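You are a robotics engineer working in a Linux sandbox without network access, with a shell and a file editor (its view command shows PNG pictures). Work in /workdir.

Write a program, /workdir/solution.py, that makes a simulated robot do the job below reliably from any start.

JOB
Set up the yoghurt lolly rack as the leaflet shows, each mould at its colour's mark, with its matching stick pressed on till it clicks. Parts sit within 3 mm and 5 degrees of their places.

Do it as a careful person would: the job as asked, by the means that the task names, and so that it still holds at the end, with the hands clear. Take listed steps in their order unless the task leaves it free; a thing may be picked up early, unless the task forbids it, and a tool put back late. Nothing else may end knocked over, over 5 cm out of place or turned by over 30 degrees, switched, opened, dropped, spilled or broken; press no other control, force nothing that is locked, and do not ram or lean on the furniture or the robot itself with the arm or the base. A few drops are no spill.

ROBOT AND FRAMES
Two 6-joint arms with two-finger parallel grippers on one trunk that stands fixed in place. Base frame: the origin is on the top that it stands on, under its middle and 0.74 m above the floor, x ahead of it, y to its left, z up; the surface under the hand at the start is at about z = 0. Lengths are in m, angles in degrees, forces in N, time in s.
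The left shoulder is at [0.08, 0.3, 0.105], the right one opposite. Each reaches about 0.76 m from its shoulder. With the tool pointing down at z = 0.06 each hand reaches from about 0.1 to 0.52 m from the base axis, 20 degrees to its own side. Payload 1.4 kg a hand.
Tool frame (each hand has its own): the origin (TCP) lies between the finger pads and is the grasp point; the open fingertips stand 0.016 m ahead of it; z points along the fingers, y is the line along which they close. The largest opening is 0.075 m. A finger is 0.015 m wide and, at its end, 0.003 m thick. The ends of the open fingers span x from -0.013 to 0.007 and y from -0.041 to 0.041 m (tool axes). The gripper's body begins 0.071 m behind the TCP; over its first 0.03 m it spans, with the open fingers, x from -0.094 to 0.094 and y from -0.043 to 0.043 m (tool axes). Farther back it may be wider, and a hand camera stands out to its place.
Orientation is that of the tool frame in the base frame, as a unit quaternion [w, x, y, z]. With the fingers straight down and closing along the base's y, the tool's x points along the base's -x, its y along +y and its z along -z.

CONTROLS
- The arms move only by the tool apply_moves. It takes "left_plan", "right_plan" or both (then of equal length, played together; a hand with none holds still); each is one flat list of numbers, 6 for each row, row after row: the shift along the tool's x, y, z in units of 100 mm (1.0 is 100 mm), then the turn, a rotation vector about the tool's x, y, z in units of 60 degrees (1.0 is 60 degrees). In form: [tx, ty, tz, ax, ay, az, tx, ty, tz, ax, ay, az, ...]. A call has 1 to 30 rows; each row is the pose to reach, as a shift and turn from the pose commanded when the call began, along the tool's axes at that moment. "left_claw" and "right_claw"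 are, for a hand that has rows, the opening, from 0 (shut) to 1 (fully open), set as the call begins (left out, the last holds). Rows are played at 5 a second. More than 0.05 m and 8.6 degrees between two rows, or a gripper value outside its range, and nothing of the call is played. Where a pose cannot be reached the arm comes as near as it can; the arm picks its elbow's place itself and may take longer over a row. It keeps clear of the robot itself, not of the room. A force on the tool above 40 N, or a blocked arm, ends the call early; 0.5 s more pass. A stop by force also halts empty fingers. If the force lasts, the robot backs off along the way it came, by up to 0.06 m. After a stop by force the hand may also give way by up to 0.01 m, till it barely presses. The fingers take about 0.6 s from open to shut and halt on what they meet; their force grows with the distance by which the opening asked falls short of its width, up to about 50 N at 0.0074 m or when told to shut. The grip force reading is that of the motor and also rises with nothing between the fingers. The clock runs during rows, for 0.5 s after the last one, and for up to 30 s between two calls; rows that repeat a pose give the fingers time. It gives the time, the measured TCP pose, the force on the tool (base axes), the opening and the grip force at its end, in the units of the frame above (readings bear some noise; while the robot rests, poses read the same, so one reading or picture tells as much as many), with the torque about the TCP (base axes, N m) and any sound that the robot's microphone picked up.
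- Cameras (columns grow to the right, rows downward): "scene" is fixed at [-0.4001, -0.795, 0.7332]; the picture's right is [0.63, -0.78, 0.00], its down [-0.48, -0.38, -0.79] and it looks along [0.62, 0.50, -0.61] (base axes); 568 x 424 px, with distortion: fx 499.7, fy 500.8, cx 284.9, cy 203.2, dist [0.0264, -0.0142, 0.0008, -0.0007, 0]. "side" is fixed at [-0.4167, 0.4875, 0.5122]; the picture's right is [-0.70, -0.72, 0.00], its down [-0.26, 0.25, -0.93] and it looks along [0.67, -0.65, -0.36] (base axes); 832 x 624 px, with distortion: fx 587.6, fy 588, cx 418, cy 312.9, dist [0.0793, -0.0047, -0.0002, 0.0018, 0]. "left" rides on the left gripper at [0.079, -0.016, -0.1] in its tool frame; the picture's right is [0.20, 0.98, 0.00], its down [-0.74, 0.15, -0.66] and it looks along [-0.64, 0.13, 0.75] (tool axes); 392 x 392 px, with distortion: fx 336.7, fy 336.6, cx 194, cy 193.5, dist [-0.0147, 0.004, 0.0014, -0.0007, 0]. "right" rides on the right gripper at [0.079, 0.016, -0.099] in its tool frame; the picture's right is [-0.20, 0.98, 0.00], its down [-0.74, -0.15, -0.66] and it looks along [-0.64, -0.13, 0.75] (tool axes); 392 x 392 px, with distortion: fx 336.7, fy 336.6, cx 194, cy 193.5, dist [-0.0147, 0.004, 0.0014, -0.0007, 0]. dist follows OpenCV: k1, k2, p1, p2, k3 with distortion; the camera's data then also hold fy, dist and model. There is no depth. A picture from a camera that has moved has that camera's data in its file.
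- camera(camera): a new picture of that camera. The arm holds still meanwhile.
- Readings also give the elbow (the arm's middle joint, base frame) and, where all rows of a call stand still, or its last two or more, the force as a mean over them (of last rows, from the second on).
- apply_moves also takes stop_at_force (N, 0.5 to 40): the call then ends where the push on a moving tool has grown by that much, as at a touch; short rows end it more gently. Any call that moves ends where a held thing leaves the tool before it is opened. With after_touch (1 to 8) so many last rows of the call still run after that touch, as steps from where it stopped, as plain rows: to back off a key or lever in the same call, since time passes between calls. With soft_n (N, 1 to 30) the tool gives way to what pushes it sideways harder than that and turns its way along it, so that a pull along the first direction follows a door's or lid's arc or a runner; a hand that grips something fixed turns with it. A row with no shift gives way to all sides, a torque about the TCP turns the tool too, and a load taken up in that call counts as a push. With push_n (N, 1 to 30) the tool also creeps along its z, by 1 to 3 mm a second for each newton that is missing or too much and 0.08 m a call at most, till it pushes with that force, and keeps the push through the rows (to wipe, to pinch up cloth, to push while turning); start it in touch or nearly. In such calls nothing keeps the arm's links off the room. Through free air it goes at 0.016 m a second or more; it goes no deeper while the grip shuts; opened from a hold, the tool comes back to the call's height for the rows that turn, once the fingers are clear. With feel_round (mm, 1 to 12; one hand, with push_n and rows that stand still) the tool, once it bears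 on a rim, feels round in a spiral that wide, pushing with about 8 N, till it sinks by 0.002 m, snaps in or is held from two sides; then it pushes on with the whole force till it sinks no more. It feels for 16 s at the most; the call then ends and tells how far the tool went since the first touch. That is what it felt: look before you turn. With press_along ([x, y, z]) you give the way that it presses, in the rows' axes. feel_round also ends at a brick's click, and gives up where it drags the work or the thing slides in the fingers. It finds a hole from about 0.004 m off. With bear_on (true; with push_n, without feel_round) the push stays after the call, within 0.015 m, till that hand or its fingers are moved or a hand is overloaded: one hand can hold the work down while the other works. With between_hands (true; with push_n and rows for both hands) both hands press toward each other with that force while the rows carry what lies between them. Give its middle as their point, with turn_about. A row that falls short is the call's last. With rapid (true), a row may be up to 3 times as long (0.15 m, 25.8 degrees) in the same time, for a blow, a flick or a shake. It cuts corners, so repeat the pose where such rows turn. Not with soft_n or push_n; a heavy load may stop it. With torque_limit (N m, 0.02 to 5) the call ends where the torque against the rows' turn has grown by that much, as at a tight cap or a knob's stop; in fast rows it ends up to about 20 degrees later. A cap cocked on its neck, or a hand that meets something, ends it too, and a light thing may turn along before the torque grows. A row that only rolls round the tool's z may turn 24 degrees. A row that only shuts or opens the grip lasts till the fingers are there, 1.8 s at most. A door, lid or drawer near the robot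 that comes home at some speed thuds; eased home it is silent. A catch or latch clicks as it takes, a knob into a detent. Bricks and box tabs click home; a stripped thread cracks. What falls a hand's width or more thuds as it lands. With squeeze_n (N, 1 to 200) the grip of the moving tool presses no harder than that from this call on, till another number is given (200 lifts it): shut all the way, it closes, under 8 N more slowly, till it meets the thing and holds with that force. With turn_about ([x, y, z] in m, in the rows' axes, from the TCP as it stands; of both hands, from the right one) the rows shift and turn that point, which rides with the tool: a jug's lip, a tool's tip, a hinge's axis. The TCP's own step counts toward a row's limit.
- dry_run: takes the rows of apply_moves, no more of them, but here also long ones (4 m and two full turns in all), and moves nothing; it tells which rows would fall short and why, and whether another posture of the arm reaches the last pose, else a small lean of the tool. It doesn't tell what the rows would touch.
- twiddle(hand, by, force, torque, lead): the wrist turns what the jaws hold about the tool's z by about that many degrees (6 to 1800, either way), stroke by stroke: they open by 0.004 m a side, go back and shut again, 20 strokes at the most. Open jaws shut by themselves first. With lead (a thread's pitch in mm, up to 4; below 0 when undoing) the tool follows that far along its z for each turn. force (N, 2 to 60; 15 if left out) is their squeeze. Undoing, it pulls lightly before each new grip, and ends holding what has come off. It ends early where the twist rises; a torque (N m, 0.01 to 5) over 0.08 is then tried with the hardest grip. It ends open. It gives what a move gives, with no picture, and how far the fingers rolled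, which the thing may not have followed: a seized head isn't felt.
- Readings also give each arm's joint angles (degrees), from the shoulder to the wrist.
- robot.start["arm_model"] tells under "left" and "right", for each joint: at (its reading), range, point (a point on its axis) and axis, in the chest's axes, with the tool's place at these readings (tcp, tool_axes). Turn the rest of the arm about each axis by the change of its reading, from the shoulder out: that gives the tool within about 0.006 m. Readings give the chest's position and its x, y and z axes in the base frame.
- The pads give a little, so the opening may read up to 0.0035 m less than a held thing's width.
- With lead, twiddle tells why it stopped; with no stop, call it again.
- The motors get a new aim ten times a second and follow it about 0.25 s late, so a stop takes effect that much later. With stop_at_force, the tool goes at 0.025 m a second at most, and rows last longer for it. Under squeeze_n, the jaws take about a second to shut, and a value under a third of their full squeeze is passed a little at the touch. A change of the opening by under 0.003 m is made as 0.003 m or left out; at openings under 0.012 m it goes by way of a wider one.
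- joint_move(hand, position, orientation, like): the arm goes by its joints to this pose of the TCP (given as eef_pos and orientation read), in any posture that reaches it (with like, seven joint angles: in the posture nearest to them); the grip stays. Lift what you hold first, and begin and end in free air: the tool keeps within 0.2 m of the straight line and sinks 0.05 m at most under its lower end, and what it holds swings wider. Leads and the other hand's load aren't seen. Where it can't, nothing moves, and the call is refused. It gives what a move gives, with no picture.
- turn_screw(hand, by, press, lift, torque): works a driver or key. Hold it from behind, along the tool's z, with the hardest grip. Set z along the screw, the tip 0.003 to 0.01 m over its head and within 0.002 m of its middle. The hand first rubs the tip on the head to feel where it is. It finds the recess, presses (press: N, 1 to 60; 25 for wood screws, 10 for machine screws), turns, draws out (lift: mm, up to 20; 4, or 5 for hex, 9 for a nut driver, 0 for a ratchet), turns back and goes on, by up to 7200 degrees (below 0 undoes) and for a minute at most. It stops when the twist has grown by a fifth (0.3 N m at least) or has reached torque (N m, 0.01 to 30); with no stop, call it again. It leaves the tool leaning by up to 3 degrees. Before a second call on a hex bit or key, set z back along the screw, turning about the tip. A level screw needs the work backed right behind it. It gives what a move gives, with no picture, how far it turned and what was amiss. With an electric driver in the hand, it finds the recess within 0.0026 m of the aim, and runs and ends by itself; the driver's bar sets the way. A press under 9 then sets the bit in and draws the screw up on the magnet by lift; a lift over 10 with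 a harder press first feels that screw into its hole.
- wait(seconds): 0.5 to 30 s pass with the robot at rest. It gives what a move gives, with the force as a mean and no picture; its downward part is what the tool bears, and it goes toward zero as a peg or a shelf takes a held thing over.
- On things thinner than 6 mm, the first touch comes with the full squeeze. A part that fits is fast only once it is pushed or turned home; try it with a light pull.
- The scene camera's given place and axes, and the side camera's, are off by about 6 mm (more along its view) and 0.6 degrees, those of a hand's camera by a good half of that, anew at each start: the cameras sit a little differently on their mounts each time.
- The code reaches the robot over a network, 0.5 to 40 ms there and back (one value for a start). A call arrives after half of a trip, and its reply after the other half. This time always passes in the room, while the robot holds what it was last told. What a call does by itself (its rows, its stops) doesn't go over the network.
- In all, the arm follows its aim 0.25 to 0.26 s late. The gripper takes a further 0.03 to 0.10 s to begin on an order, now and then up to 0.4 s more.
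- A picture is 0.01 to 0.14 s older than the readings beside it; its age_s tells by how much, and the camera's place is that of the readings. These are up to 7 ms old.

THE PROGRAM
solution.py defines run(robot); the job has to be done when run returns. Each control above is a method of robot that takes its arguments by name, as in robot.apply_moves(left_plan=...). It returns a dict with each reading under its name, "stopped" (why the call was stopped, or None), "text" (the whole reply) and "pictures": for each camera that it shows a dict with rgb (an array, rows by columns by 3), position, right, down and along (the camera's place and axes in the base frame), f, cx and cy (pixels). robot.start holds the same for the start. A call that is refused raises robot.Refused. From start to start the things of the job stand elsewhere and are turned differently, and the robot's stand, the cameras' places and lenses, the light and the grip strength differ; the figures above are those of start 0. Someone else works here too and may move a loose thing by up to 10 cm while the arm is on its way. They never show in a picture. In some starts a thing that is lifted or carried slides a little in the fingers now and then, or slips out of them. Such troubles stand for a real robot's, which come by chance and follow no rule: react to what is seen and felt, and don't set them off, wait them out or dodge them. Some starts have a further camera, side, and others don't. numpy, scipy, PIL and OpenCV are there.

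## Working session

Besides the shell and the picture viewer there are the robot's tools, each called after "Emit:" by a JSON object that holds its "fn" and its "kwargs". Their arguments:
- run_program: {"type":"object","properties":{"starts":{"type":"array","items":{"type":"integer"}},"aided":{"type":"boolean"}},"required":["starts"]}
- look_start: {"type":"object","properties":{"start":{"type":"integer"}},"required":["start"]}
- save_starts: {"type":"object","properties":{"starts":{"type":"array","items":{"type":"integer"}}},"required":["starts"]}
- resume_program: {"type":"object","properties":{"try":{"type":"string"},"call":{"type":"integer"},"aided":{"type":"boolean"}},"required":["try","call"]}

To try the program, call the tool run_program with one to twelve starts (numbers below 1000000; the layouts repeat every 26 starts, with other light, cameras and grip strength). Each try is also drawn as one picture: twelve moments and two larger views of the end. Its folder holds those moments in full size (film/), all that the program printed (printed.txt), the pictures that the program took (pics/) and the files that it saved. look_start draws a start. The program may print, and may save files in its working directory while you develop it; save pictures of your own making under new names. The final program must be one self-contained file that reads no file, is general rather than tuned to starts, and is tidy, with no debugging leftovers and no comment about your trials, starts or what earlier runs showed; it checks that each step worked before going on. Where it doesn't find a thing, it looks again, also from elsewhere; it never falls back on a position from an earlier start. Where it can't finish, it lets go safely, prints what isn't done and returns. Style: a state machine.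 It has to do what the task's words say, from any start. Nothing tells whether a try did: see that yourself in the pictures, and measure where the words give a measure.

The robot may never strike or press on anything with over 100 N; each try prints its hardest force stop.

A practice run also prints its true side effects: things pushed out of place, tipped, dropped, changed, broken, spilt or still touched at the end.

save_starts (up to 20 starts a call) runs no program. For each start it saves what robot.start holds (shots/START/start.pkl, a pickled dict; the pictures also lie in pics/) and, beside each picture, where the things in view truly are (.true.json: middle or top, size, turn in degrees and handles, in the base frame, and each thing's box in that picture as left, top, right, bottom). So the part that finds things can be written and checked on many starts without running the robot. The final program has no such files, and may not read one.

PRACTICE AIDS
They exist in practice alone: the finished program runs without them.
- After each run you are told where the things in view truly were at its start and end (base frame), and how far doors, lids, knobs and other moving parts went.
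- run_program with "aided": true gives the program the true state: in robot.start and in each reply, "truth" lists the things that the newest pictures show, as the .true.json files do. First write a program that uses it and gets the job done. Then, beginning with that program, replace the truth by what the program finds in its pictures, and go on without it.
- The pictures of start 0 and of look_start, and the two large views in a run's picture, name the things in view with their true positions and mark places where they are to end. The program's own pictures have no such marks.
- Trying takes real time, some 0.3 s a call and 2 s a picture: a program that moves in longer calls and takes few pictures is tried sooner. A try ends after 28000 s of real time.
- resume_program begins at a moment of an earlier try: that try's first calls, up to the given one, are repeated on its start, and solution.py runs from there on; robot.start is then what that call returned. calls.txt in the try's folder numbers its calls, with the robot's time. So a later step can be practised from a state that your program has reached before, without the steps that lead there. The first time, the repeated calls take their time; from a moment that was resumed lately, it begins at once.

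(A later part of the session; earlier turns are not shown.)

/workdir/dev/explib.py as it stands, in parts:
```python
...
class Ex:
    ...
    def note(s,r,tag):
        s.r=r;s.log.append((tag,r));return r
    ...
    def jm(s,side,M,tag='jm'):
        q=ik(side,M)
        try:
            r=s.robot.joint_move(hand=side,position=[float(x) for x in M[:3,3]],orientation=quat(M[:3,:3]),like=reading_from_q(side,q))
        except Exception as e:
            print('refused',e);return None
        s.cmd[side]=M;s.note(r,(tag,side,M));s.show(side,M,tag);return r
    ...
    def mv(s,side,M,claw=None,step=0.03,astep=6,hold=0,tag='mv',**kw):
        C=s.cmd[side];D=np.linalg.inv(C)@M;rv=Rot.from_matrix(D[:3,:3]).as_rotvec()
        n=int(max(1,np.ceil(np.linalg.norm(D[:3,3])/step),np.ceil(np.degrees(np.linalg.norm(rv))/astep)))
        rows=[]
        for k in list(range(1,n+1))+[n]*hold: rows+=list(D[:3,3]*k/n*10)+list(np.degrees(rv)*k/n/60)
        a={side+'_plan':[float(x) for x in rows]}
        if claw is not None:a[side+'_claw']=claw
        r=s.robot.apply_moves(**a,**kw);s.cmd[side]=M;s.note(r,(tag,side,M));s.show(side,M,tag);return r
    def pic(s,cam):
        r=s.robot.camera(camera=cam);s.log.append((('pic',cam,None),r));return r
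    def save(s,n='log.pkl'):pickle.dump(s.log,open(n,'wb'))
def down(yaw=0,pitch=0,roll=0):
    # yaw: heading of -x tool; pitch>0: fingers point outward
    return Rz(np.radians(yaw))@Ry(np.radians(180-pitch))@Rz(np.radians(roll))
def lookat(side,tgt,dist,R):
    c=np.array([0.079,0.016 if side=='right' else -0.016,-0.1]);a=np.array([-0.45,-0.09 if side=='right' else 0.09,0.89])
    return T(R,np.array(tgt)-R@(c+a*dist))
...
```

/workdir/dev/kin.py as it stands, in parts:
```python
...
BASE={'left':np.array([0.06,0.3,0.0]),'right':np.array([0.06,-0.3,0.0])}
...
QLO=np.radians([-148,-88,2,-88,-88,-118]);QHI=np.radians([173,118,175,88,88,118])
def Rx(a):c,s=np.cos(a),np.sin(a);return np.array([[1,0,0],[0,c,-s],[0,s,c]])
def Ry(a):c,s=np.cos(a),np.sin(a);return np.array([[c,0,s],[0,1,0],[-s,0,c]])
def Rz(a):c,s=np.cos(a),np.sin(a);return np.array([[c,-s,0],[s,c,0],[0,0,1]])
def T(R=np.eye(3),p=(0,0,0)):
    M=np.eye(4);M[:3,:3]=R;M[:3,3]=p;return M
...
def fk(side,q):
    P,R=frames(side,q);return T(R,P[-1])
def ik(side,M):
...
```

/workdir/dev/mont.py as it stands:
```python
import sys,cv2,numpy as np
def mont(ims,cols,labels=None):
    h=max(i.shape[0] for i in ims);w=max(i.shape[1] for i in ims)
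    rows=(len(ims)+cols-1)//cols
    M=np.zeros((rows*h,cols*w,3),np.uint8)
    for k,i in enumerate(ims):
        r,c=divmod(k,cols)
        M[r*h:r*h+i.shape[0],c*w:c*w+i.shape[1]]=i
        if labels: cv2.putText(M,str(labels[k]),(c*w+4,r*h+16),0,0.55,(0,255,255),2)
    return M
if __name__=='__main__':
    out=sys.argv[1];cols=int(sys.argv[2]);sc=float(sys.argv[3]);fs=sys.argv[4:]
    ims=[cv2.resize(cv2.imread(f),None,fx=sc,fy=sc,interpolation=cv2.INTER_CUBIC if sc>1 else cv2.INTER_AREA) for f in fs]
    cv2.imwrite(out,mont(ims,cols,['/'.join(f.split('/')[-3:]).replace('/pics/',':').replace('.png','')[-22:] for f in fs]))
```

Emit:
{"fn": "run_program", "kwargs": {"starts": [0], "aided": true}}

```text
start 0: the program crashed; ended at 0 s after 2 calls; force stops 0; side effects: none; picture: runs/004_start0/film.png
truly, at the start (base frame, m): rack base middle [0.29, -0.263, 0.033], turned -89.0 degrees; slotted plate middle [0.41, -0.217, 0.018], turned -90.0 degrees; lolly mould middle [0.257, 0.053, 0.043], turned -67.0 degrees; lolly mould middle [0.301, 0.147, 0.043], turned -140.0 degrees; lolly mould middle [0.183, -0.044, 0.043], turned -51.0 degrees; lolly mould middle [0.437, 0.005, 0.043], turned 173.0 degrees; lolly mould middle [0.43, 0.11, 0.043], turned -94.0 degrees; lolly stick middle [0.344, -0.507, 0.055], turned -88.0 degrees; lolly stick middle [0.075, -0.49, 0.018], turned 147.0 degrees; lolly stick middle [0.187, -0.693, 0.018], turned 67.0 degrees; lolly stick middle [0.177, -0.436, 0.018], turned -171.0 degrees; lolly stick middle [0.414, -0.505, 0.055], turned -88.0 degrees; plate rest middle [0.41, -0.217, 0.007], turned -90.0 degrees; leaflet middle [0.569, -0.316, 0.133], turned -91.0 degrees; stick block middle [0.346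, -0.552, 0.028], turned -88.0 degrees
truly, at the end (base frame, m): rack base middle [0.29, -0.263, 0.033], turned -89.0 degrees; slotted plate middle [0.41, -0.217, 0.018], turned -90.0 degrees; lolly mould middle [0.257, 0.053, 0.043], turned -67.0 degrees; lolly mould middle [0.301, 0.147, 0.043], turned -140.0 degrees; lolly mould middle [0.183, -0.044, 0.043], turned -51.0 degrees; lolly mould middle [0.437, 0.005, 0.043], turned 173.0 degrees; lolly mould middle [0.43, 0.11, 0.043], turned -94.0 degrees; lolly stick middle [0.344, -0.507, 0.055], turned -88.0 degrees; lolly stick middle [0.075, -0.49, 0.018], turned 147.0 degrees; lolly stick middle [0.187, -0.693, 0.018], turned 67.0 degrees; lolly stick middle [0.177, -0.436, 0.018], turned -171.0 degrees; lolly stick middle [0.414, -0.505, 0.055], turned -88.0 degrees; plate rest middle [0.41, -0.217, 0.007], turned -90.0 degrees; leaflet middle [0.569, -0.316, 0.133], turned -91.0 degrees; stick block middle [0.346, -0.552, 0.028], turned -88.0 degrees
', 'centre': [0.257, 0.053, 0.043], 'size': [0.048, 0.027, 0.085], 'yaw': -67.0, 'tilt': 0, 'foot_top_z': [0.0, 0.085]}, {'name': 'lolly mould', 'centre': [0.301, 0.147, 0.043], 'size': [0.048, 0.027, 0.085], 'yaw': -140.0, 'tilt': 0, 'foot_top_z': [0.0, 0.085]}, {'name': 'lolly mould', 'centre': [0.183, -0.044, 0.043], 'size': [0.048, 0.027, 0.085], 'yaw': -51.0, 'tilt': 0, 'foot_top_z': [0.0, 0.085]}, {'name': 'lolly mould', 'centre': [0.437, 0.005, 0.043], 'size': [0.048, 0.027, 0.085], 'yaw': 173.0, 'tilt': 0, 'foot_top_z': [0.0, 0.085]}, {'name': 'lolly mould', 'centre': [0.43, 0.11, 0.043], 'size': [0.048, 0.027, 0.085], 'yaw': -94.0, 'tilt': 0, 'foot_top_z': [0.0, 0.085]}, {'name': 'lolly stick', 'centre': [0.344, -0.507, 0.055], 'size': [0.056, 0.035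, 0.095], 'yaw': -88.0, 'tilt': 0, 'foot_top_z': [0.007, 0.102]}, {'name': 'lolly stick', 'centre': [0.075, -0.49, 0.018], 'size': [0.056, 0.035, 0.095], 'yaw': 147.0, 'tilt': 90, 'foot_top_z': [0.0, 0.035]}, {'name': 'lolly stick', 'centre': [0.187, -0.693, 0.018], 'size': [0.056, 0.035, 0.095], 'yaw': 67.0, 'tilt': 90, 'foot_top_z': [0.0, 0.035]}, {'name': 'lolly stick', 'centre': [0.177, -0.436, 0.018], 'size': [0.056, 
refused it found no way there; nothing moved
time_s: 0.0
left_eef_pos: [0.398, 0.2975, 0.1248]
left_orientation: [0.0, 0.0, 1.0, -0.002]
left_contact_force: [0.6, 0.0, 0.3]
left_ft_torque: [0.03, 0.0, -0.01]
left_finger_gap: 0.075
left_grasp_force: 0.1
left_joint angles: [0.2, 24.8, 0.0, 74.3, 80.9, 89.8, 0.3]
left_elbow: [0.1907, 0.2989, 0.3451]
right_eef_pos: [0.3993, -0.2979, 0.1304]
right_orientation: [0.004, 0.001, 1.0, 0.002]
right_contact_force: [0.6, 0.8, 0.1]
right_ft_torque: [0.03, 0.0, -0.02]
right_finger_gap: 0.075
right_grasp_force: 0.1
right_joint angles: [0.2, 24.8, 0.0, 73.0, 81.8, 89.8, 0.3]
right_elbow: [0.1909, -0.2991, 0.3449]
chest position: [-0.0001, 0.0, 0.105]
chest axes: [[1.0, 0.0, 0.0], [0.0, 1.0, 0.0], [0.0, 0.0, 1.0]]
Traceback (most recent call last):
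  File "solution.py", line 81, in run
    e.mv(s,T(down(0,30),[0.33,-0.3,0.25]));print(e.r['text'])
    ~~~~^^^^^^^^^^^^^^^^^^^^^^^^^^^^^^^^^^
  File "solution.py", line 60, in mv
    C=s.cmd[side];D=np.linalg.inv(C)@M;rv=Rot.from_matrix(D[:3,:3]).as_rotvec()
      ~~~~~^^^^^^
KeyError: 'right'
```

```bash
cd /workdir; cat >> dev/kin.py <<'E'
def ok(q,m=0.02):return q is not None and (q>QLO+m).all() and (q<QHI-m).all()
E
python3 - <<'E'
exec(open('/workdir/dev/kin.py').read());exec(open('/workdir/dev/explib.py').read())
print(np.degrees(ik('right',T(down(0),[0.3,-0.3,0.22]))))
print('pitch range by radius (cols) and height')
rs=np.arange(0.1,0.76,0.05)
print('      '+' '.join('%9.2f'%r for r in rs))
for z in [0.02,0.06,0.1,0.14,0.17,0.2,0.25,0.3,0.35]:
    row=[]
    for r in rs:
        P=[p for p in range(-60,100,2) if ok(ik('right',T(down(0,p),[0.06+r,-0.3,z])))]
        row.append('%4d..%3d'%(min(P),max(P)) if P else '        -')
    print('%.2f '%z,' '.join(row))
E
```

```text
[ 0.          6.41848845 75.71809524 97.86341632 -0.          0.        ]
pitch range by radius (cols) and height
           0.10      0.15      0.20      0.25      0.30      0.35      0.40      0.45      0.50      0.55      0.60      0.65      0.70      0.75
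0.02   -60.. 38  -56.. 50  -44.. 54  -36.. 58  -28.. 66  -18.. 78  -10.. 82   -2.. 84    8.. 88   20.. 94   32.. 98   44.. 98   56.. 98   72.. 98
0.06   -54.. 44  -44.. 54  -34.. 66  -28.. 66  -20.. 72  -14.. 86   -6.. 86    2.. 90   12.. 92   24.. 98   34.. 98   46.. 98   58.. 98   74.. 98
0.10   -28.. 50  -26.. 58  -22.. 70  -18.. 76  -12.. 80   -6.. 92    0.. 92    8.. 94   16.. 98   28.. 98   38.. 98   50.. 98   62.. 98   78.. 98
0.14    -2.. 50  -10.. 64  -10.. 74   -8.. 86   -4.. 88    0.. 98    6.. 98   12.. 98   22.. 98   32.. 98   42.. 98   52.. 98   64.. 98   80.. 98
0.17    14.. 50    4.. 70    0.. 80    0.. 94    2.. 96    6.. 98   12.. 98   18.. 98   26.. 98   36.. 98   46.. 98   56.. 98   68.. 98   84.. 98
0.20    26.. 50   14.. 74    8.. 84    8.. 98    8.. 98   12.. 98   16.. 98   22.. 98   30.. 98   40.. 98   50.. 98   60.. 98   72.. 98   88.. 98
0.25    38.. 50   28.. 74   22.. 94   20.. 98   20.. 98   22.. 98   26.. 98   30.. 98   38.. 98   48.. 98   56.. 98   66.. 98   78.. 98   96.. 98
0.30    50.. 50   40.. 74   34.. 98   32.. 98   30.. 98   32.. 98   34.. 98   40.. 98   48.. 98   56.. 98   64.. 98   74.. 98   86.. 98         -
0.35          -   50.. 74   44.. 98   42.. 98   40.. 98   42.. 98   44.. 98   50.. 98   56.. 98   64.. 98   72.. 98   82.. 98   94.. 98         -
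```

```bash
cd /workdir; cat >> dev/explib.py <<'E'
def look(side,tgt,dist,roll=0,zmin=0.13,lat=0):
    tgt=np.array(tgt);b=tgt-BASE[side];yaw=np.degrees(np.arctan2(b[1],b[0]))
    for p in range(-40,80,2):
        R=Rz(np.radians(yaw))@Ry(np.radians(180-p))@Rx(np.radians(lat))@Rz(np.radians(roll))
        M=lookat(side,tgt,dist,R)
        if ok(ik(side,M),0.05) and M[2,3]>zmin:return M
E
cat > dev/e1.py <<'E'
def run(robot):
    e=Ex(robot);print(os.getcwd())
    s='right'
    e.jm(s,T(down(0,20),[0.33,-0.3,0.18]));e.pic(s)
    e.mv(s,T(down(0,35),[0.33,-0.3,0.25]));print(e.r['text'])
    e.pic(s)
    for tgt,dist,ro in [((0.41,-0.217,0.02),0.28,0),((0.29,-0.43,0.05),0.22,0),((0.29,-0.263,0.02),0.28,0),((0.29,-0.1,0.05),0.22,0),((0.41,-0.35,0.02),0.24,0),((0.41,-0.1,0.02),0.24,0),
        ((0.257,0.053,0.06),0.22,0),((0.344,-0.507,0.07),0.2,0),((0.187,-0.693,0.02),0.2,0),((0.177,-0.436,0.02),0.22,0),((0.075,-0.49,0.02),0.22,60),((0.29,-0.3,0.02),0.26,80)]:
        M=look(s,tgt,dist,ro,0.1 if tgt[1]<-0.6 else 0.13)
        if M is not None and e.jm(s,M):e.pic(s)
    e.save()
E
cat dev/kin.py dev/explib.py dev/e1.py > solution.py
```

```text
(no output)
```

Emit:
{"fn": "run_program", "kwargs": {"starts": [0], "aided": true}}

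```text
start 0: the program ran to its end; ended at 13 s after 22 calls; force stops 0; side effects: none; picture: runs/005_start0/film.png
truly, at the start (base frame, m): rack base middle [0.29, -0.263, 0.033], turned -89.0 degrees; slotted plate middle [0.41, -0.217, 0.018], turned -90.0 degrees; lolly mould middle [0.257, 0.053, 0.043], turned -67.0 degrees; lolly mould middle [0.301, 0.147, 0.043], turned -140.0 degrees; lolly mould middle [0.183, -0.044, 0.043], turned -51.0 degrees; lolly mould middle [0.437, 0.005, 0.043], turned 173.0 degrees; lolly mould middle [0.43, 0.11, 0.043], turned -94.0 degrees; lolly stick middle [0.344, -0.507, 0.055], turned -88.0 degrees; lolly stick middle [0.075, -0.49, 0.018], turned 147.0 degrees; lolly stick middle [0.187, -0.693, 0.018], turned 67.0 degrees; lolly stick middle [0.177, -0.436, 0.018], turned -171.0 degrees; lolly stick middle [0.414, -0.505, 0.055], turned -88.0 degrees; plate rest middle [0.41, -0.217, 0.007], turned -90.0 degrees; leaflet middle [0.569, -0.316, 0.133], turned -91.0 degrees; stick block middle [0.346, -0.552, 0.028], turned -88.0 degrees
truly, at the end (base frame, m): rack base middle [0.29, -0.263, 0.033], turned -89.0 degrees; slotted plate middle [0.41, -0.217, 0.018], turned -90.0 degrees; lolly mould middle [0.257, 0.053, 0.043], turned -67.0 degrees; lolly mould middle [0.301, 0.147, 0.043], turned -140.0 degrees; lolly mould middle [0.183, -0.044, 0.043], turned -51.0 degrees; lolly mould middle [0.437, 0.005, 0.043], turned 173.0 degrees; lolly mould middle [0.43, 0.11, 0.043], turned -94.0 degrees; lolly stick middle [0.344, -0.507, 0.055], turned -88.0 degrees; lolly stick middle [0.075, -0.49, 0.018], turned 147.0 degrees; lolly stick middle [0.187, -0.693, 0.018], turned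 67.0 degrees; lolly stick middle [0.177, -0.436, 0.018], turned -171.0 degrees; lolly stick middle [0.414, -0.505, 0.055], turned -88.0 degrees; plate rest middle [0.41, -0.217, 0.007], turned -90.0 degrees; leaflet middle [0.569, -0.316, 0.133], turned -91.0 degrees; stick block middle [0.346, -0.552, 0.028], turned -88.0 degrees
/workdir/runs/005_start0
jm right t 1.1 err mm [ 0.1  0.4 -0.7] deg [ 0.04  0.3  -0.23] F [2.6, 0.0, 0.4] gap 0.075 None []
mv right t 2.2 err mm [-2.2 -0.2 -0.4] deg [-0.04  0.31 -0.25] F [-0.7, -0.2, -1.2] gap 0.075 None []
time_s: 2.2
left_eef_pos: [0.398, 0.2974, 0.1248]
left_orientation: [0.0, 0.0, 1.0, -0.003]
left_contact_force: [-0.1, 0.1, -0.4]
left_ft_torque: [0.01, 0.0, -0.02]
left_finger_gap: 0.075
left_grasp_force: 0.0
left_joint angles: [0.3, 24.8, 0.0, 74.3, 80.9, 89.7, 0.3]
left_elbow: [0.1907, 0.2989, 0.3451]
right_eef_pos: [0.3278, -0.3002, 0.2496]
right_orientation: [0.298, 0.002, 0.954, -0.001]
right_contact_force: [-0.7, -0.2, -1.2]
right_ft_torque: [0.01, -0.01, -0.01]
right_finger_gap: 0.075
right_grasp_force: 0.1
right_joint angles: [0.1, -17.0, 0.0, 93.7, 68.7, 90.3, 0.2]
right_elbow: [0.003, -0.3, 0.3581]
right joints allow a turn about the tool's z of: [120.0, -120.0]
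chest position: [-0.0001, 0.0, 0.105]
chest axes: [[1.0, 0.0, 0.0], [0.0, 1.0, 0.0], [0.0, 0.0, 1.0]]
jm right t 3.3 err mm [0.4 0.8 0.5] deg [ 0.02 -0.27  0.22] F [-0.1, -0.6, -0.2] gap 0.075 None []
jm right t 4.5 err mm [ 0.2 -1.2 -0.4] deg [-0.27 -0.26  0.63] F [0.9, -0.6, -0.4] gap 0.075 None []
jm right t 5.7 err mm [-0.1  0.8  0.4] deg [ 0.3   0.18 -0.64] F [1.8, 0.6, 1.7] gap 0.075 None []
jm right t 6.8 err mm [-0.3  0.7  0.1] deg [ 0.17 -0.1  -0.15] F [-1.7, -1.4, -1.3] gap 0.075 None []
jm right t 8.1 err mm [ 1.3 -0.3 -0.1] deg [-0.03 -0.16  0.45] F [-2.0, 0.9, -1.0] gap 0.075 None []
jm right t 9.2 err mm [1.5 0.6 0.1] deg [ 0.2  -0.08 -0.2 ] F [-2.8, -2.4, -0.6] gap 0.075 None []
jm right t 10.3 err mm [ 0.6 -0.3 -0.1] deg [-0.01  0.16 -0.36] F [-0.1, 2.1, 0.9] gap 0.075 None []
jm right t 12.1 err mm [ 0.6 -2.2 -1.1] deg [-0.34 -0.05  0.81] F [1.3, -0.5, 1.1] gap 0.075 None []
jm right t 13.3 err mm [ 0.2  0.4 -0.2] deg [0.14 0.08 0.15] F [0.6, 0.1, 0.5] gap 0.075 None []
```

```bash
cd /workdir; ls runs/005_start0 runs/005_start0/pics | head -60; cat runs/005_start0/calls.txt | head -5 | cut -c1-300; python3 dev/mont.py tmp/a.png 3 1.5 $(ls runs/005_start0/pics/*right.png | tail -9)
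```

```text
runs/005_start0:
calls.txt
film
film.png
log.pkl
pics
printed.txt
solution.py

runs/005_start0/pics:
000_left.json
000_left.png
000_right.json
000_right.png
000_scene.json
000_scene.png
000_side.json
000_side.png
002_right.json
002_right.png
004_right.json
004_right.png
006_right.json
006_right.png
008_right.json
008_right.png
011_right.json
011_right.png
013_right.json
013_right.png
015_right.json
015_right.png
017_right.json
017_right.png
019_right.json
019_right.png
022_right.json
022_right.png
024_right.json
024_right.png
1 1.1 s joint_move
2 1.1 s camera
3 2.2 s apply_moves
4 2.3 s camera
5 3.3 s joint_move
```

View /workdir/tmp/a.png

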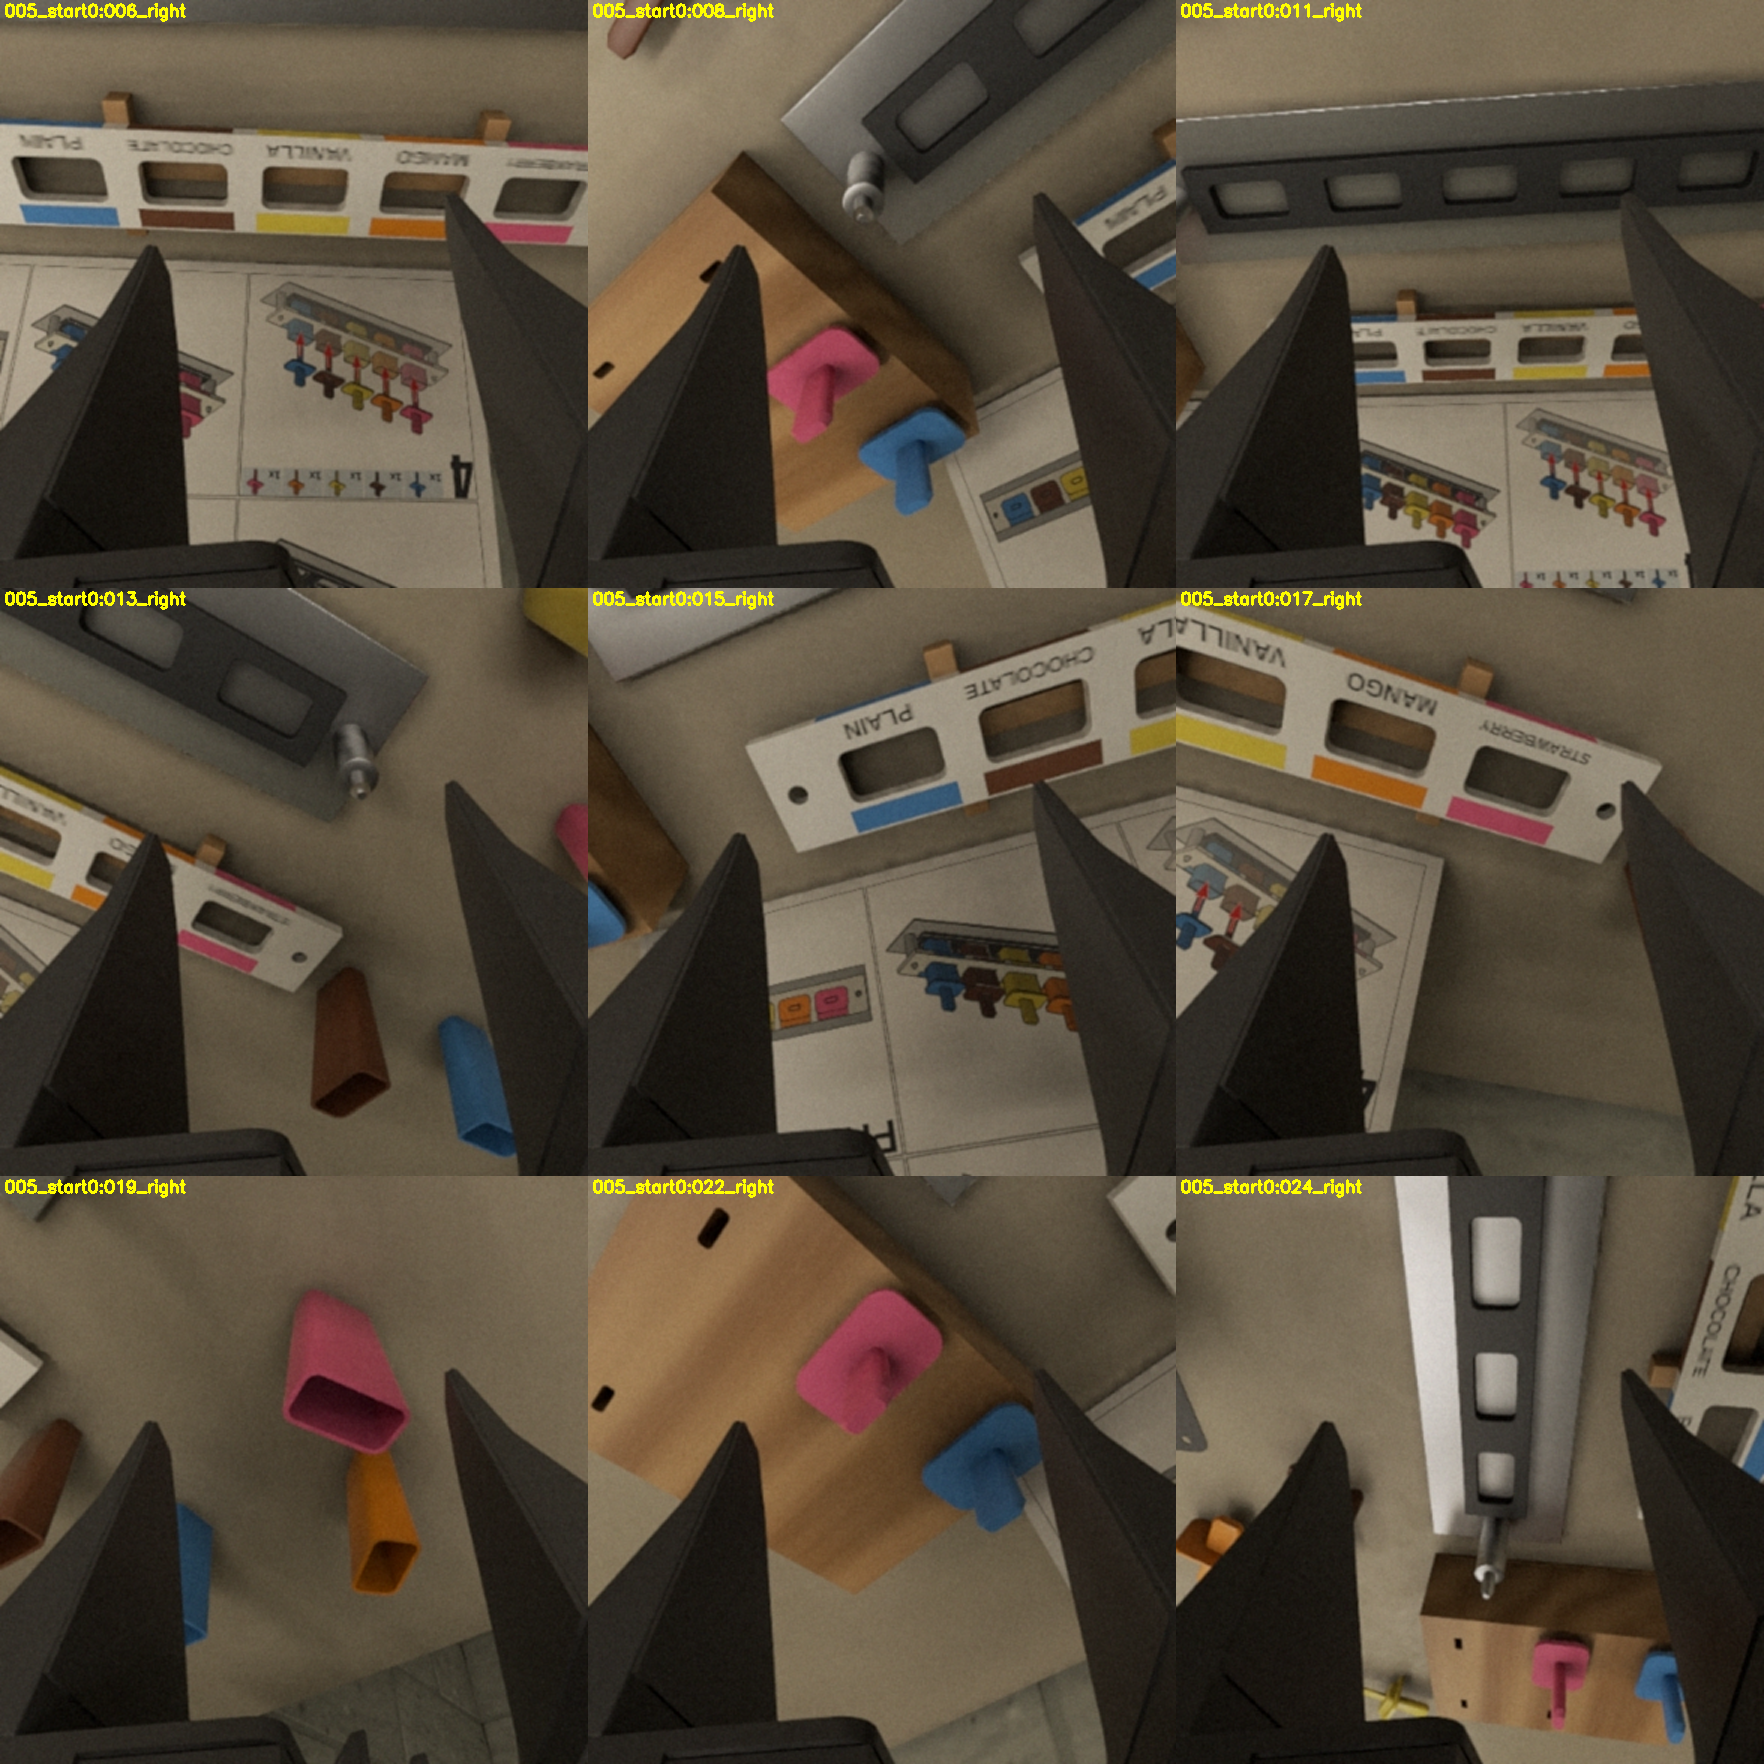

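```bash
cd /workdir; cat > dev/vz.py <<'E'
import sys,pickle,json,cv2,numpy as np
sys.path.insert(0,'/workdir/dev')
from kin import *
from mont import mont
np.set_printoptions(precision=4,suppress=True,linewidth=160)
def camT(c):
    R=np.array([c['right'],c['down'],c['along']]).T;u,_,v=np.linalg.svd(R);return T(u@v,c['position'])
def proj(c,P,C=None):
    C=camT(c) if C is None else C
    X=(np.atleast_2d(P)-C[:3,3])@C[:3,:3];z=np.maximum(X[:,2],1e-3);x=X[:,0]/z;y=X[:,1]/z
    k1,k2,p1,p2,k3=c['dist'];r=np.minimum(x*x+y*y,1.5);g=1+k1*r+k2*r*r
    return np.c_[c['f']*(x*g+2*p1*x*y+p2*(r+2*x*x))+c['cx'],c['fy']*(y*g+p1*(r+2*y*y)+2*p2*x*y)+c['cy']]
def up(im,k):return cv2.resize(np.ascontiguousarray(im[...,::-1]),None,fx=k,fy=k,interpolation=cv2.INTER_CUBIC)
def poly(im,uv,k,col=(0,255,0),closed=True):
    cv2.polylines(im,[np.round(((np.clip(uv,-3000,3000)+.5)*k-.5)*16).astype(np.int32)],closed,col,1,cv2.LINE_AA,4)
def rect(a,b,z,n=8):
    c=np.array([[a,b],[-a,b],[-a,-b],[a,-b],[a,b]])/2
    p=np.vstack([np.linspace(c[i],c[i+1],n,endpoint=False) for i in range(4)]);return np.c_[p,np.full(len(p),z)]
def tf(M,P):return np.asarray(P)@M[:3,:3].T+M[:3,3]
def load(run):return pickle.load(open(f'/workdir/runs/{run}/log.pkl','rb'))
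E
python3 - <<'E'
exec(open('/workdir/dev/vz.py').read())
L=load('005_start0');ims=[]
for tag,r in L:
    if tag[0]!='pic':continue
    c=r['pictures']['right'];im=up(c['rgb'],1)
    for t in r['truth']:
        M=T(Rz(np.radians(t['yaw'])),t['centre']);s=t['size']
        if t['name'] in('slotted plate','lolly mould','stick block'):poly(im,proj(c,tf(M,rect(s[0],s[1],s[2]/2))),1)
        if t['name'] in('rack base',):poly(im,proj(c,tf(M,rect(s[0],s[1],-s[2]/2+.002))),1)
    ims.append(im)
print(r['truth'][:3])
cv2.imwrite('tmp/a.png',mont(ims[2:10],4))
E
```

```text
[{'name': 'rack base', 'centre': [0.29, -0.263, 0.033], 'size': [0.38, 0.09, 0.066], 'yaw': -89.0, 'tilt': 0, 'foot_top_z': [0.0, 0.066]}, {'name': 'slotted plate', 'centre': [0.41, -0.217, 0.018], 'size': [0.374, 0.058, 0.008], 'yaw': -90.0, 'tilt': 0, 'foot_top_z': [0.014, 0.022]}, {'name': 'lolly mould', 'centre': [0.257, 0.053, 0.043], 'size': [0.048, 0.027, 0.085], 'yaw': -67.0, 'tilt': 0, 'foot_top_z': [0.0, 0.085]}]
```

View /workdir/tmp/a.png

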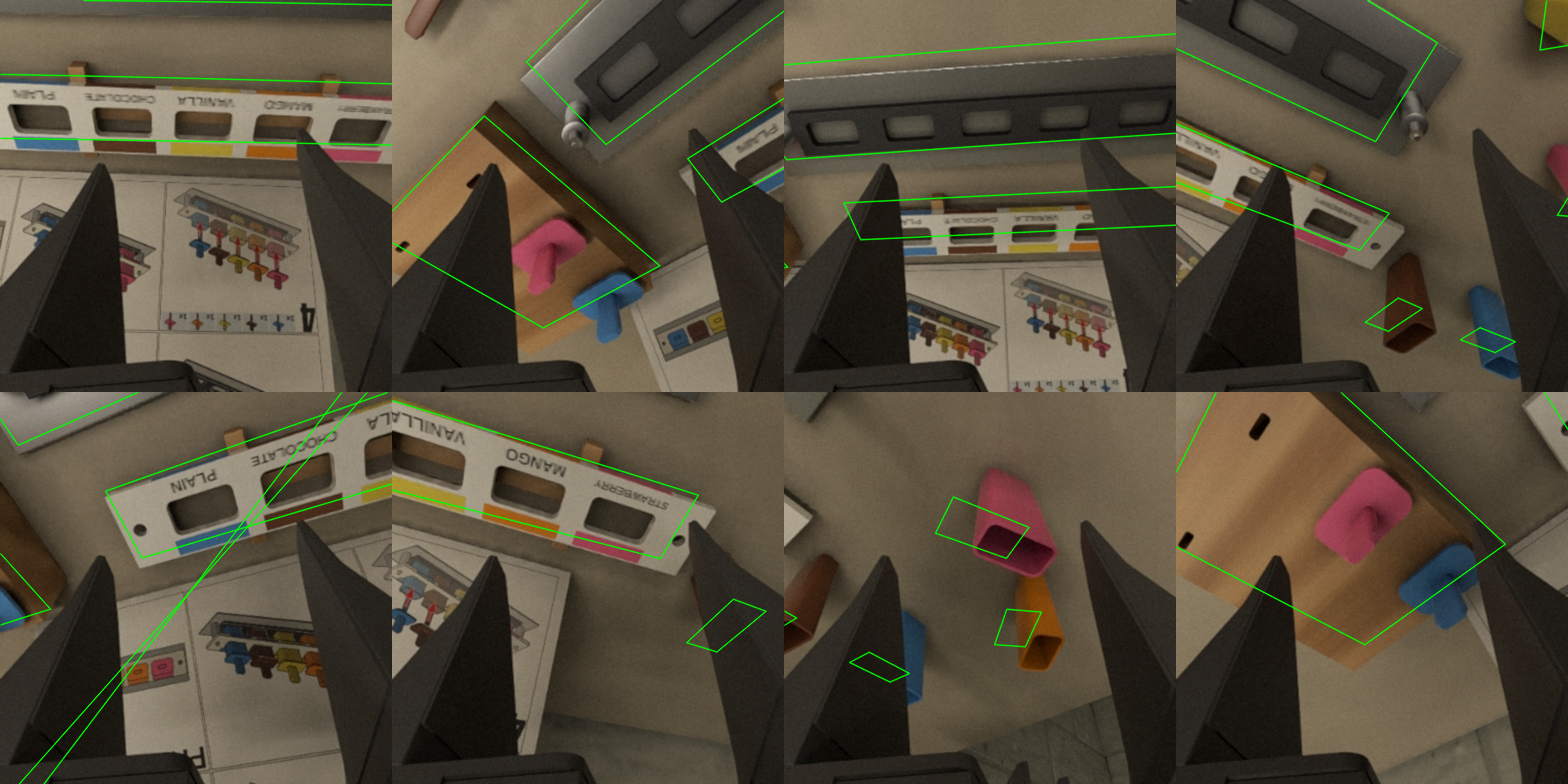

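```bash
cd /workdir; python3 - <<'E'
exec(open('/workdir/dev/vz.py').read())
from scipy.optimize import least_squares
L=[r for tag,r in load('005_start0') if tag[0]=='pic']
# plate frame: x along (+x = blue end), y toward the colour marks, z up, origin top centre
def rectify(c,C,z,xr,yr,k=4000):
    xs=np.arange(xr[0],xr[1],1/k);ys=np.arange(yr[1],yr[0],-1/k);X,Y=np.meshgrid(xs,ys)
    uv=proj(c,np.c_[X.ravel(),Y.ravel(),np.full(X.size,z)],C).astype(np.float32).reshape(*X.shape,2)
    im=cv2.remap(np.ascontiguousarray(c['rgb'][...,::-1]),uv[...,0],uv[...,1],cv2.INTER_CUBIC)
    im=np.clip(im*1.4,0,255).astype(np.uint8)
    for x in np.arange(np.ceil(xr[0]*100),xr[1]*100):
        u=int((x/100-xr[0])*k);cv2.line(im,(u,0),(u,12),(0,255,0));cv2.putText(im,str(int(x)),(u-6,24),0,.35,(0,255,0))
    for y in np.arange(np.ceil(yr[0]*100),yr[1]*100):
        v=int((yr[1]-y/100)*k);cv2.line(im,(0,v),(12,v),(0,255,0))
    return im
W=np.linalg.inv(T(Rz(-np.pi/2),[.41,-.217,.022]))
outs=[]
for i,pts,lines in [(6,[((.187,-.029,0),(106,105)),((.187,.029,0),(140,176))],[(-.029,(240,57.5)),(-.029,(380,15)),(.029,(290,133))]),
                    (7,[((-.187,-.029,0),(324,122)),((-.187,.029,0),(285,183))],[(-.029,(20,18)),(-.029,(190,73)),(.029,(30,119))])]:
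    c=L[i]['pictures']['right'];C0=W@camT(c)
    def res(x):
        C=C0@T(Rot.from_rotvec(x[:3]).as_matrix(),x[3:]);r=[]
        for P,uv in pts:r+=list(proj(c,P,C)[0]-uv)
        for y,uv in lines:
            q=proj(c,np.c_[np.linspace(-.1,.187,2000)*(1 if i==6 else -1),np.full(2000,y),np.zeros(2000)],C);d=np.linalg.norm(q-uv,axis=1);j=min(d.argmin(),1998);t=q[j+1]-q[j];t/=np.linalg.norm(t);r.append(t[0]*(q[j]-uv)[1]-t[1]*(q[j]-uv)[0])
        return np.r_[r,x[:3]/.06,x[3:]/.01]
    s=least_squares(res,np.zeros(6),diff_step=None);print(s.x,s.fun)
    C=C0@T(Rot.from_rotvec(s.x[:3]).as_matrix(),s.x[3:])
    outs.append(rectify(c,C,0,(-.2,.2),(-.05,.04)))
cv2.imwrite('tmp/a.png',np.vstack(outs))
E
```

```text
[ 0.058   0.0146 -0.0157 -0.0041  0.006   0.0101] [-0.9192 -0.5701  0.5498 -0.7243 -2.119   0.93   -0.1056  0.9674  0.2434 -0.2619 -0.4097  0.597   1.0097]
[ 0.0596  0.0613  0.0081 -0.0271  0.0004  0.0102] [ 1.5191 -1.9532 -1.4748  1.1925  0.6538  1.5472 -1.4791  0.9932  1.0213  0.1342 -2.7148  0.0436  1.0229]
```

View /workdir/tmp/a.png

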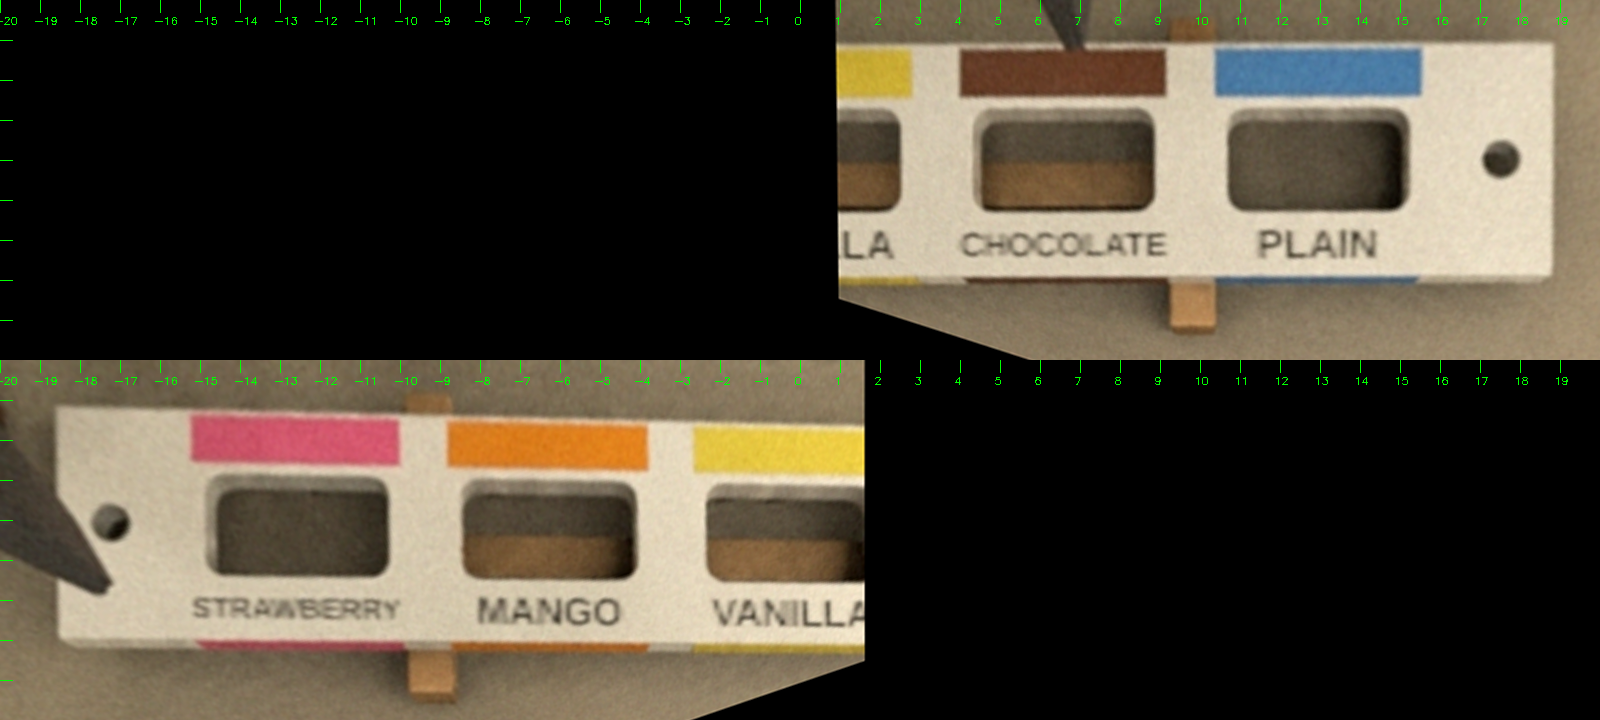

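```bash
cd /workdir; cat >> dev/explib.py <<'E'
def tf(M,P):return np.asarray(P)@M[:3,:3].T+M[:3,3]
GP=np.array([[0,.04,.016],[0,-.04,.016],[-.094,.045,-.071],[-.094,-.045,-.071],[.095,0,-.1],[.079,0,-.08],[.0,.045,-.07],[.0,-.045,-.07],[-.1,0,-.16],[-.044,0.04,-.24],[-.044,-0.04,-.24],[-.09,0,-.24]])
def clear(side,q,leaf,zmin=0.115):
    M=fk(side,q);P=tf(M,GP)
    if P[:,2].min()<zmin:return False
    L=tf(np.linalg.inv(T(Rz(np.radians(leaf['yaw'])),leaf['centre'][:2]+[0])),P)
    if (L[:,1]+0.0965-np.minimum(L[:,2],0.265)*0.42>-0.035).any():return False
    if (np.hypot(P[:,0],P[:,1])<0.14).any():return False
    if (np.linalg.norm((P-BASE[side])[:,:2],axis=1)<0.11).any():return False
    if (P[:,1]*(1 if side=='right' else -1)>0.25).any():return False
    return True
def jpath(e,side,q1,leaf,zmin=0.115):
    q0=ik(side,e.cmd[side]);n=4
    while True:
        Ms=[fk(side,q0+(q1-q0)*k/n) for k in range(n+1)]
        if all(np.linalg.norm((a-b)[:3,3])<.045 and np.degrees(Rot.from_matrix(a[:3,:3].T@b[:3,:3]).magnitude())<8 for a,b in zip(Ms,Ms[1:])):break
        n+=1
    if n>29 or (leaf and not all(clear(side,q0+(q1-q0)*k/n,leaf,zmin) for k in range(2,n+1))):return None
    rows=[];Ci=np.linalg.inv(Ms[0])
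    for M in Ms[1:]+[Ms[-1]]:
        D=Ci@M;rows+=list(D[:3,3]*10)+list(np.degrees(Rot.from_matrix(D[:3,:3]).as_rotvec())/60)
    r=e.robot.apply_moves(**{side+'_plan':[float(x) for x in rows]});e.cmd[side]=Ms[-1];e.note(r,('jp',side,Ms[-1]))
    if r['stopped']:print(r['stopped'])
    return r
def alltruth(r,name):return [t for t in r['truth'] if t['name']==name]
E
cat > dev/e2.py <<'E'
def run(robot):
    e=Ex(robot);rng=np.random.default_rng(1)
    leaf=alltruth(robot.start,'leaflet')[0];pl=alltruth(robot.start,'slotted plate')[0];ba=alltruth(robot.start,'rack base')[0]
    park={s:fk(s,np.radians([70*g,-25,95,70,0,0])) for s,g in(('left',1),('right',-1))}
    for s in park:e.jm(s,park[s])
    e.pic('scene');e.pic('side')
    for s in ('right','left'):
        e.jm(s,fk(s,np.radians([0,-25,95,70,0,0])));n=0
        for it in range(20000):
            t=pl if rng.random()<.7 else ba
            tgt=tf(T(Rz(np.radians(t['yaw'])),t['centre']),[rng.uniform(-.12,.12),0,0]);b=tgt-BASE[s]
            R=Rz(np.arctan2(b[1],b[0])+rng.uniform(-.6,.6))@Ry(np.radians(180-rng.uniform(-15,45)))@Rx(rng.normal()*.35)@Rz(rng.uniform(-2,2))
            M=lookat(s,tgt,rng.uniform(.22,.36),R);q=ik(s,M)
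            if not ok(q,0.04) or not clear(s,q,leaf):continue
            if jpath(e,s,q,leaf) is None:continue
            e.pic(s);n+=1
            if n%6==0:e.pic('side')
            if n>=36:break
        e.jm(s,fk(s,np.radians([0,-25,95,70,0,0])));e.jm(s,park[s])
    e.save()
E
cat dev/kin.py dev/explib.py dev/e2.py > solution.py
```

```text
(no output)
```

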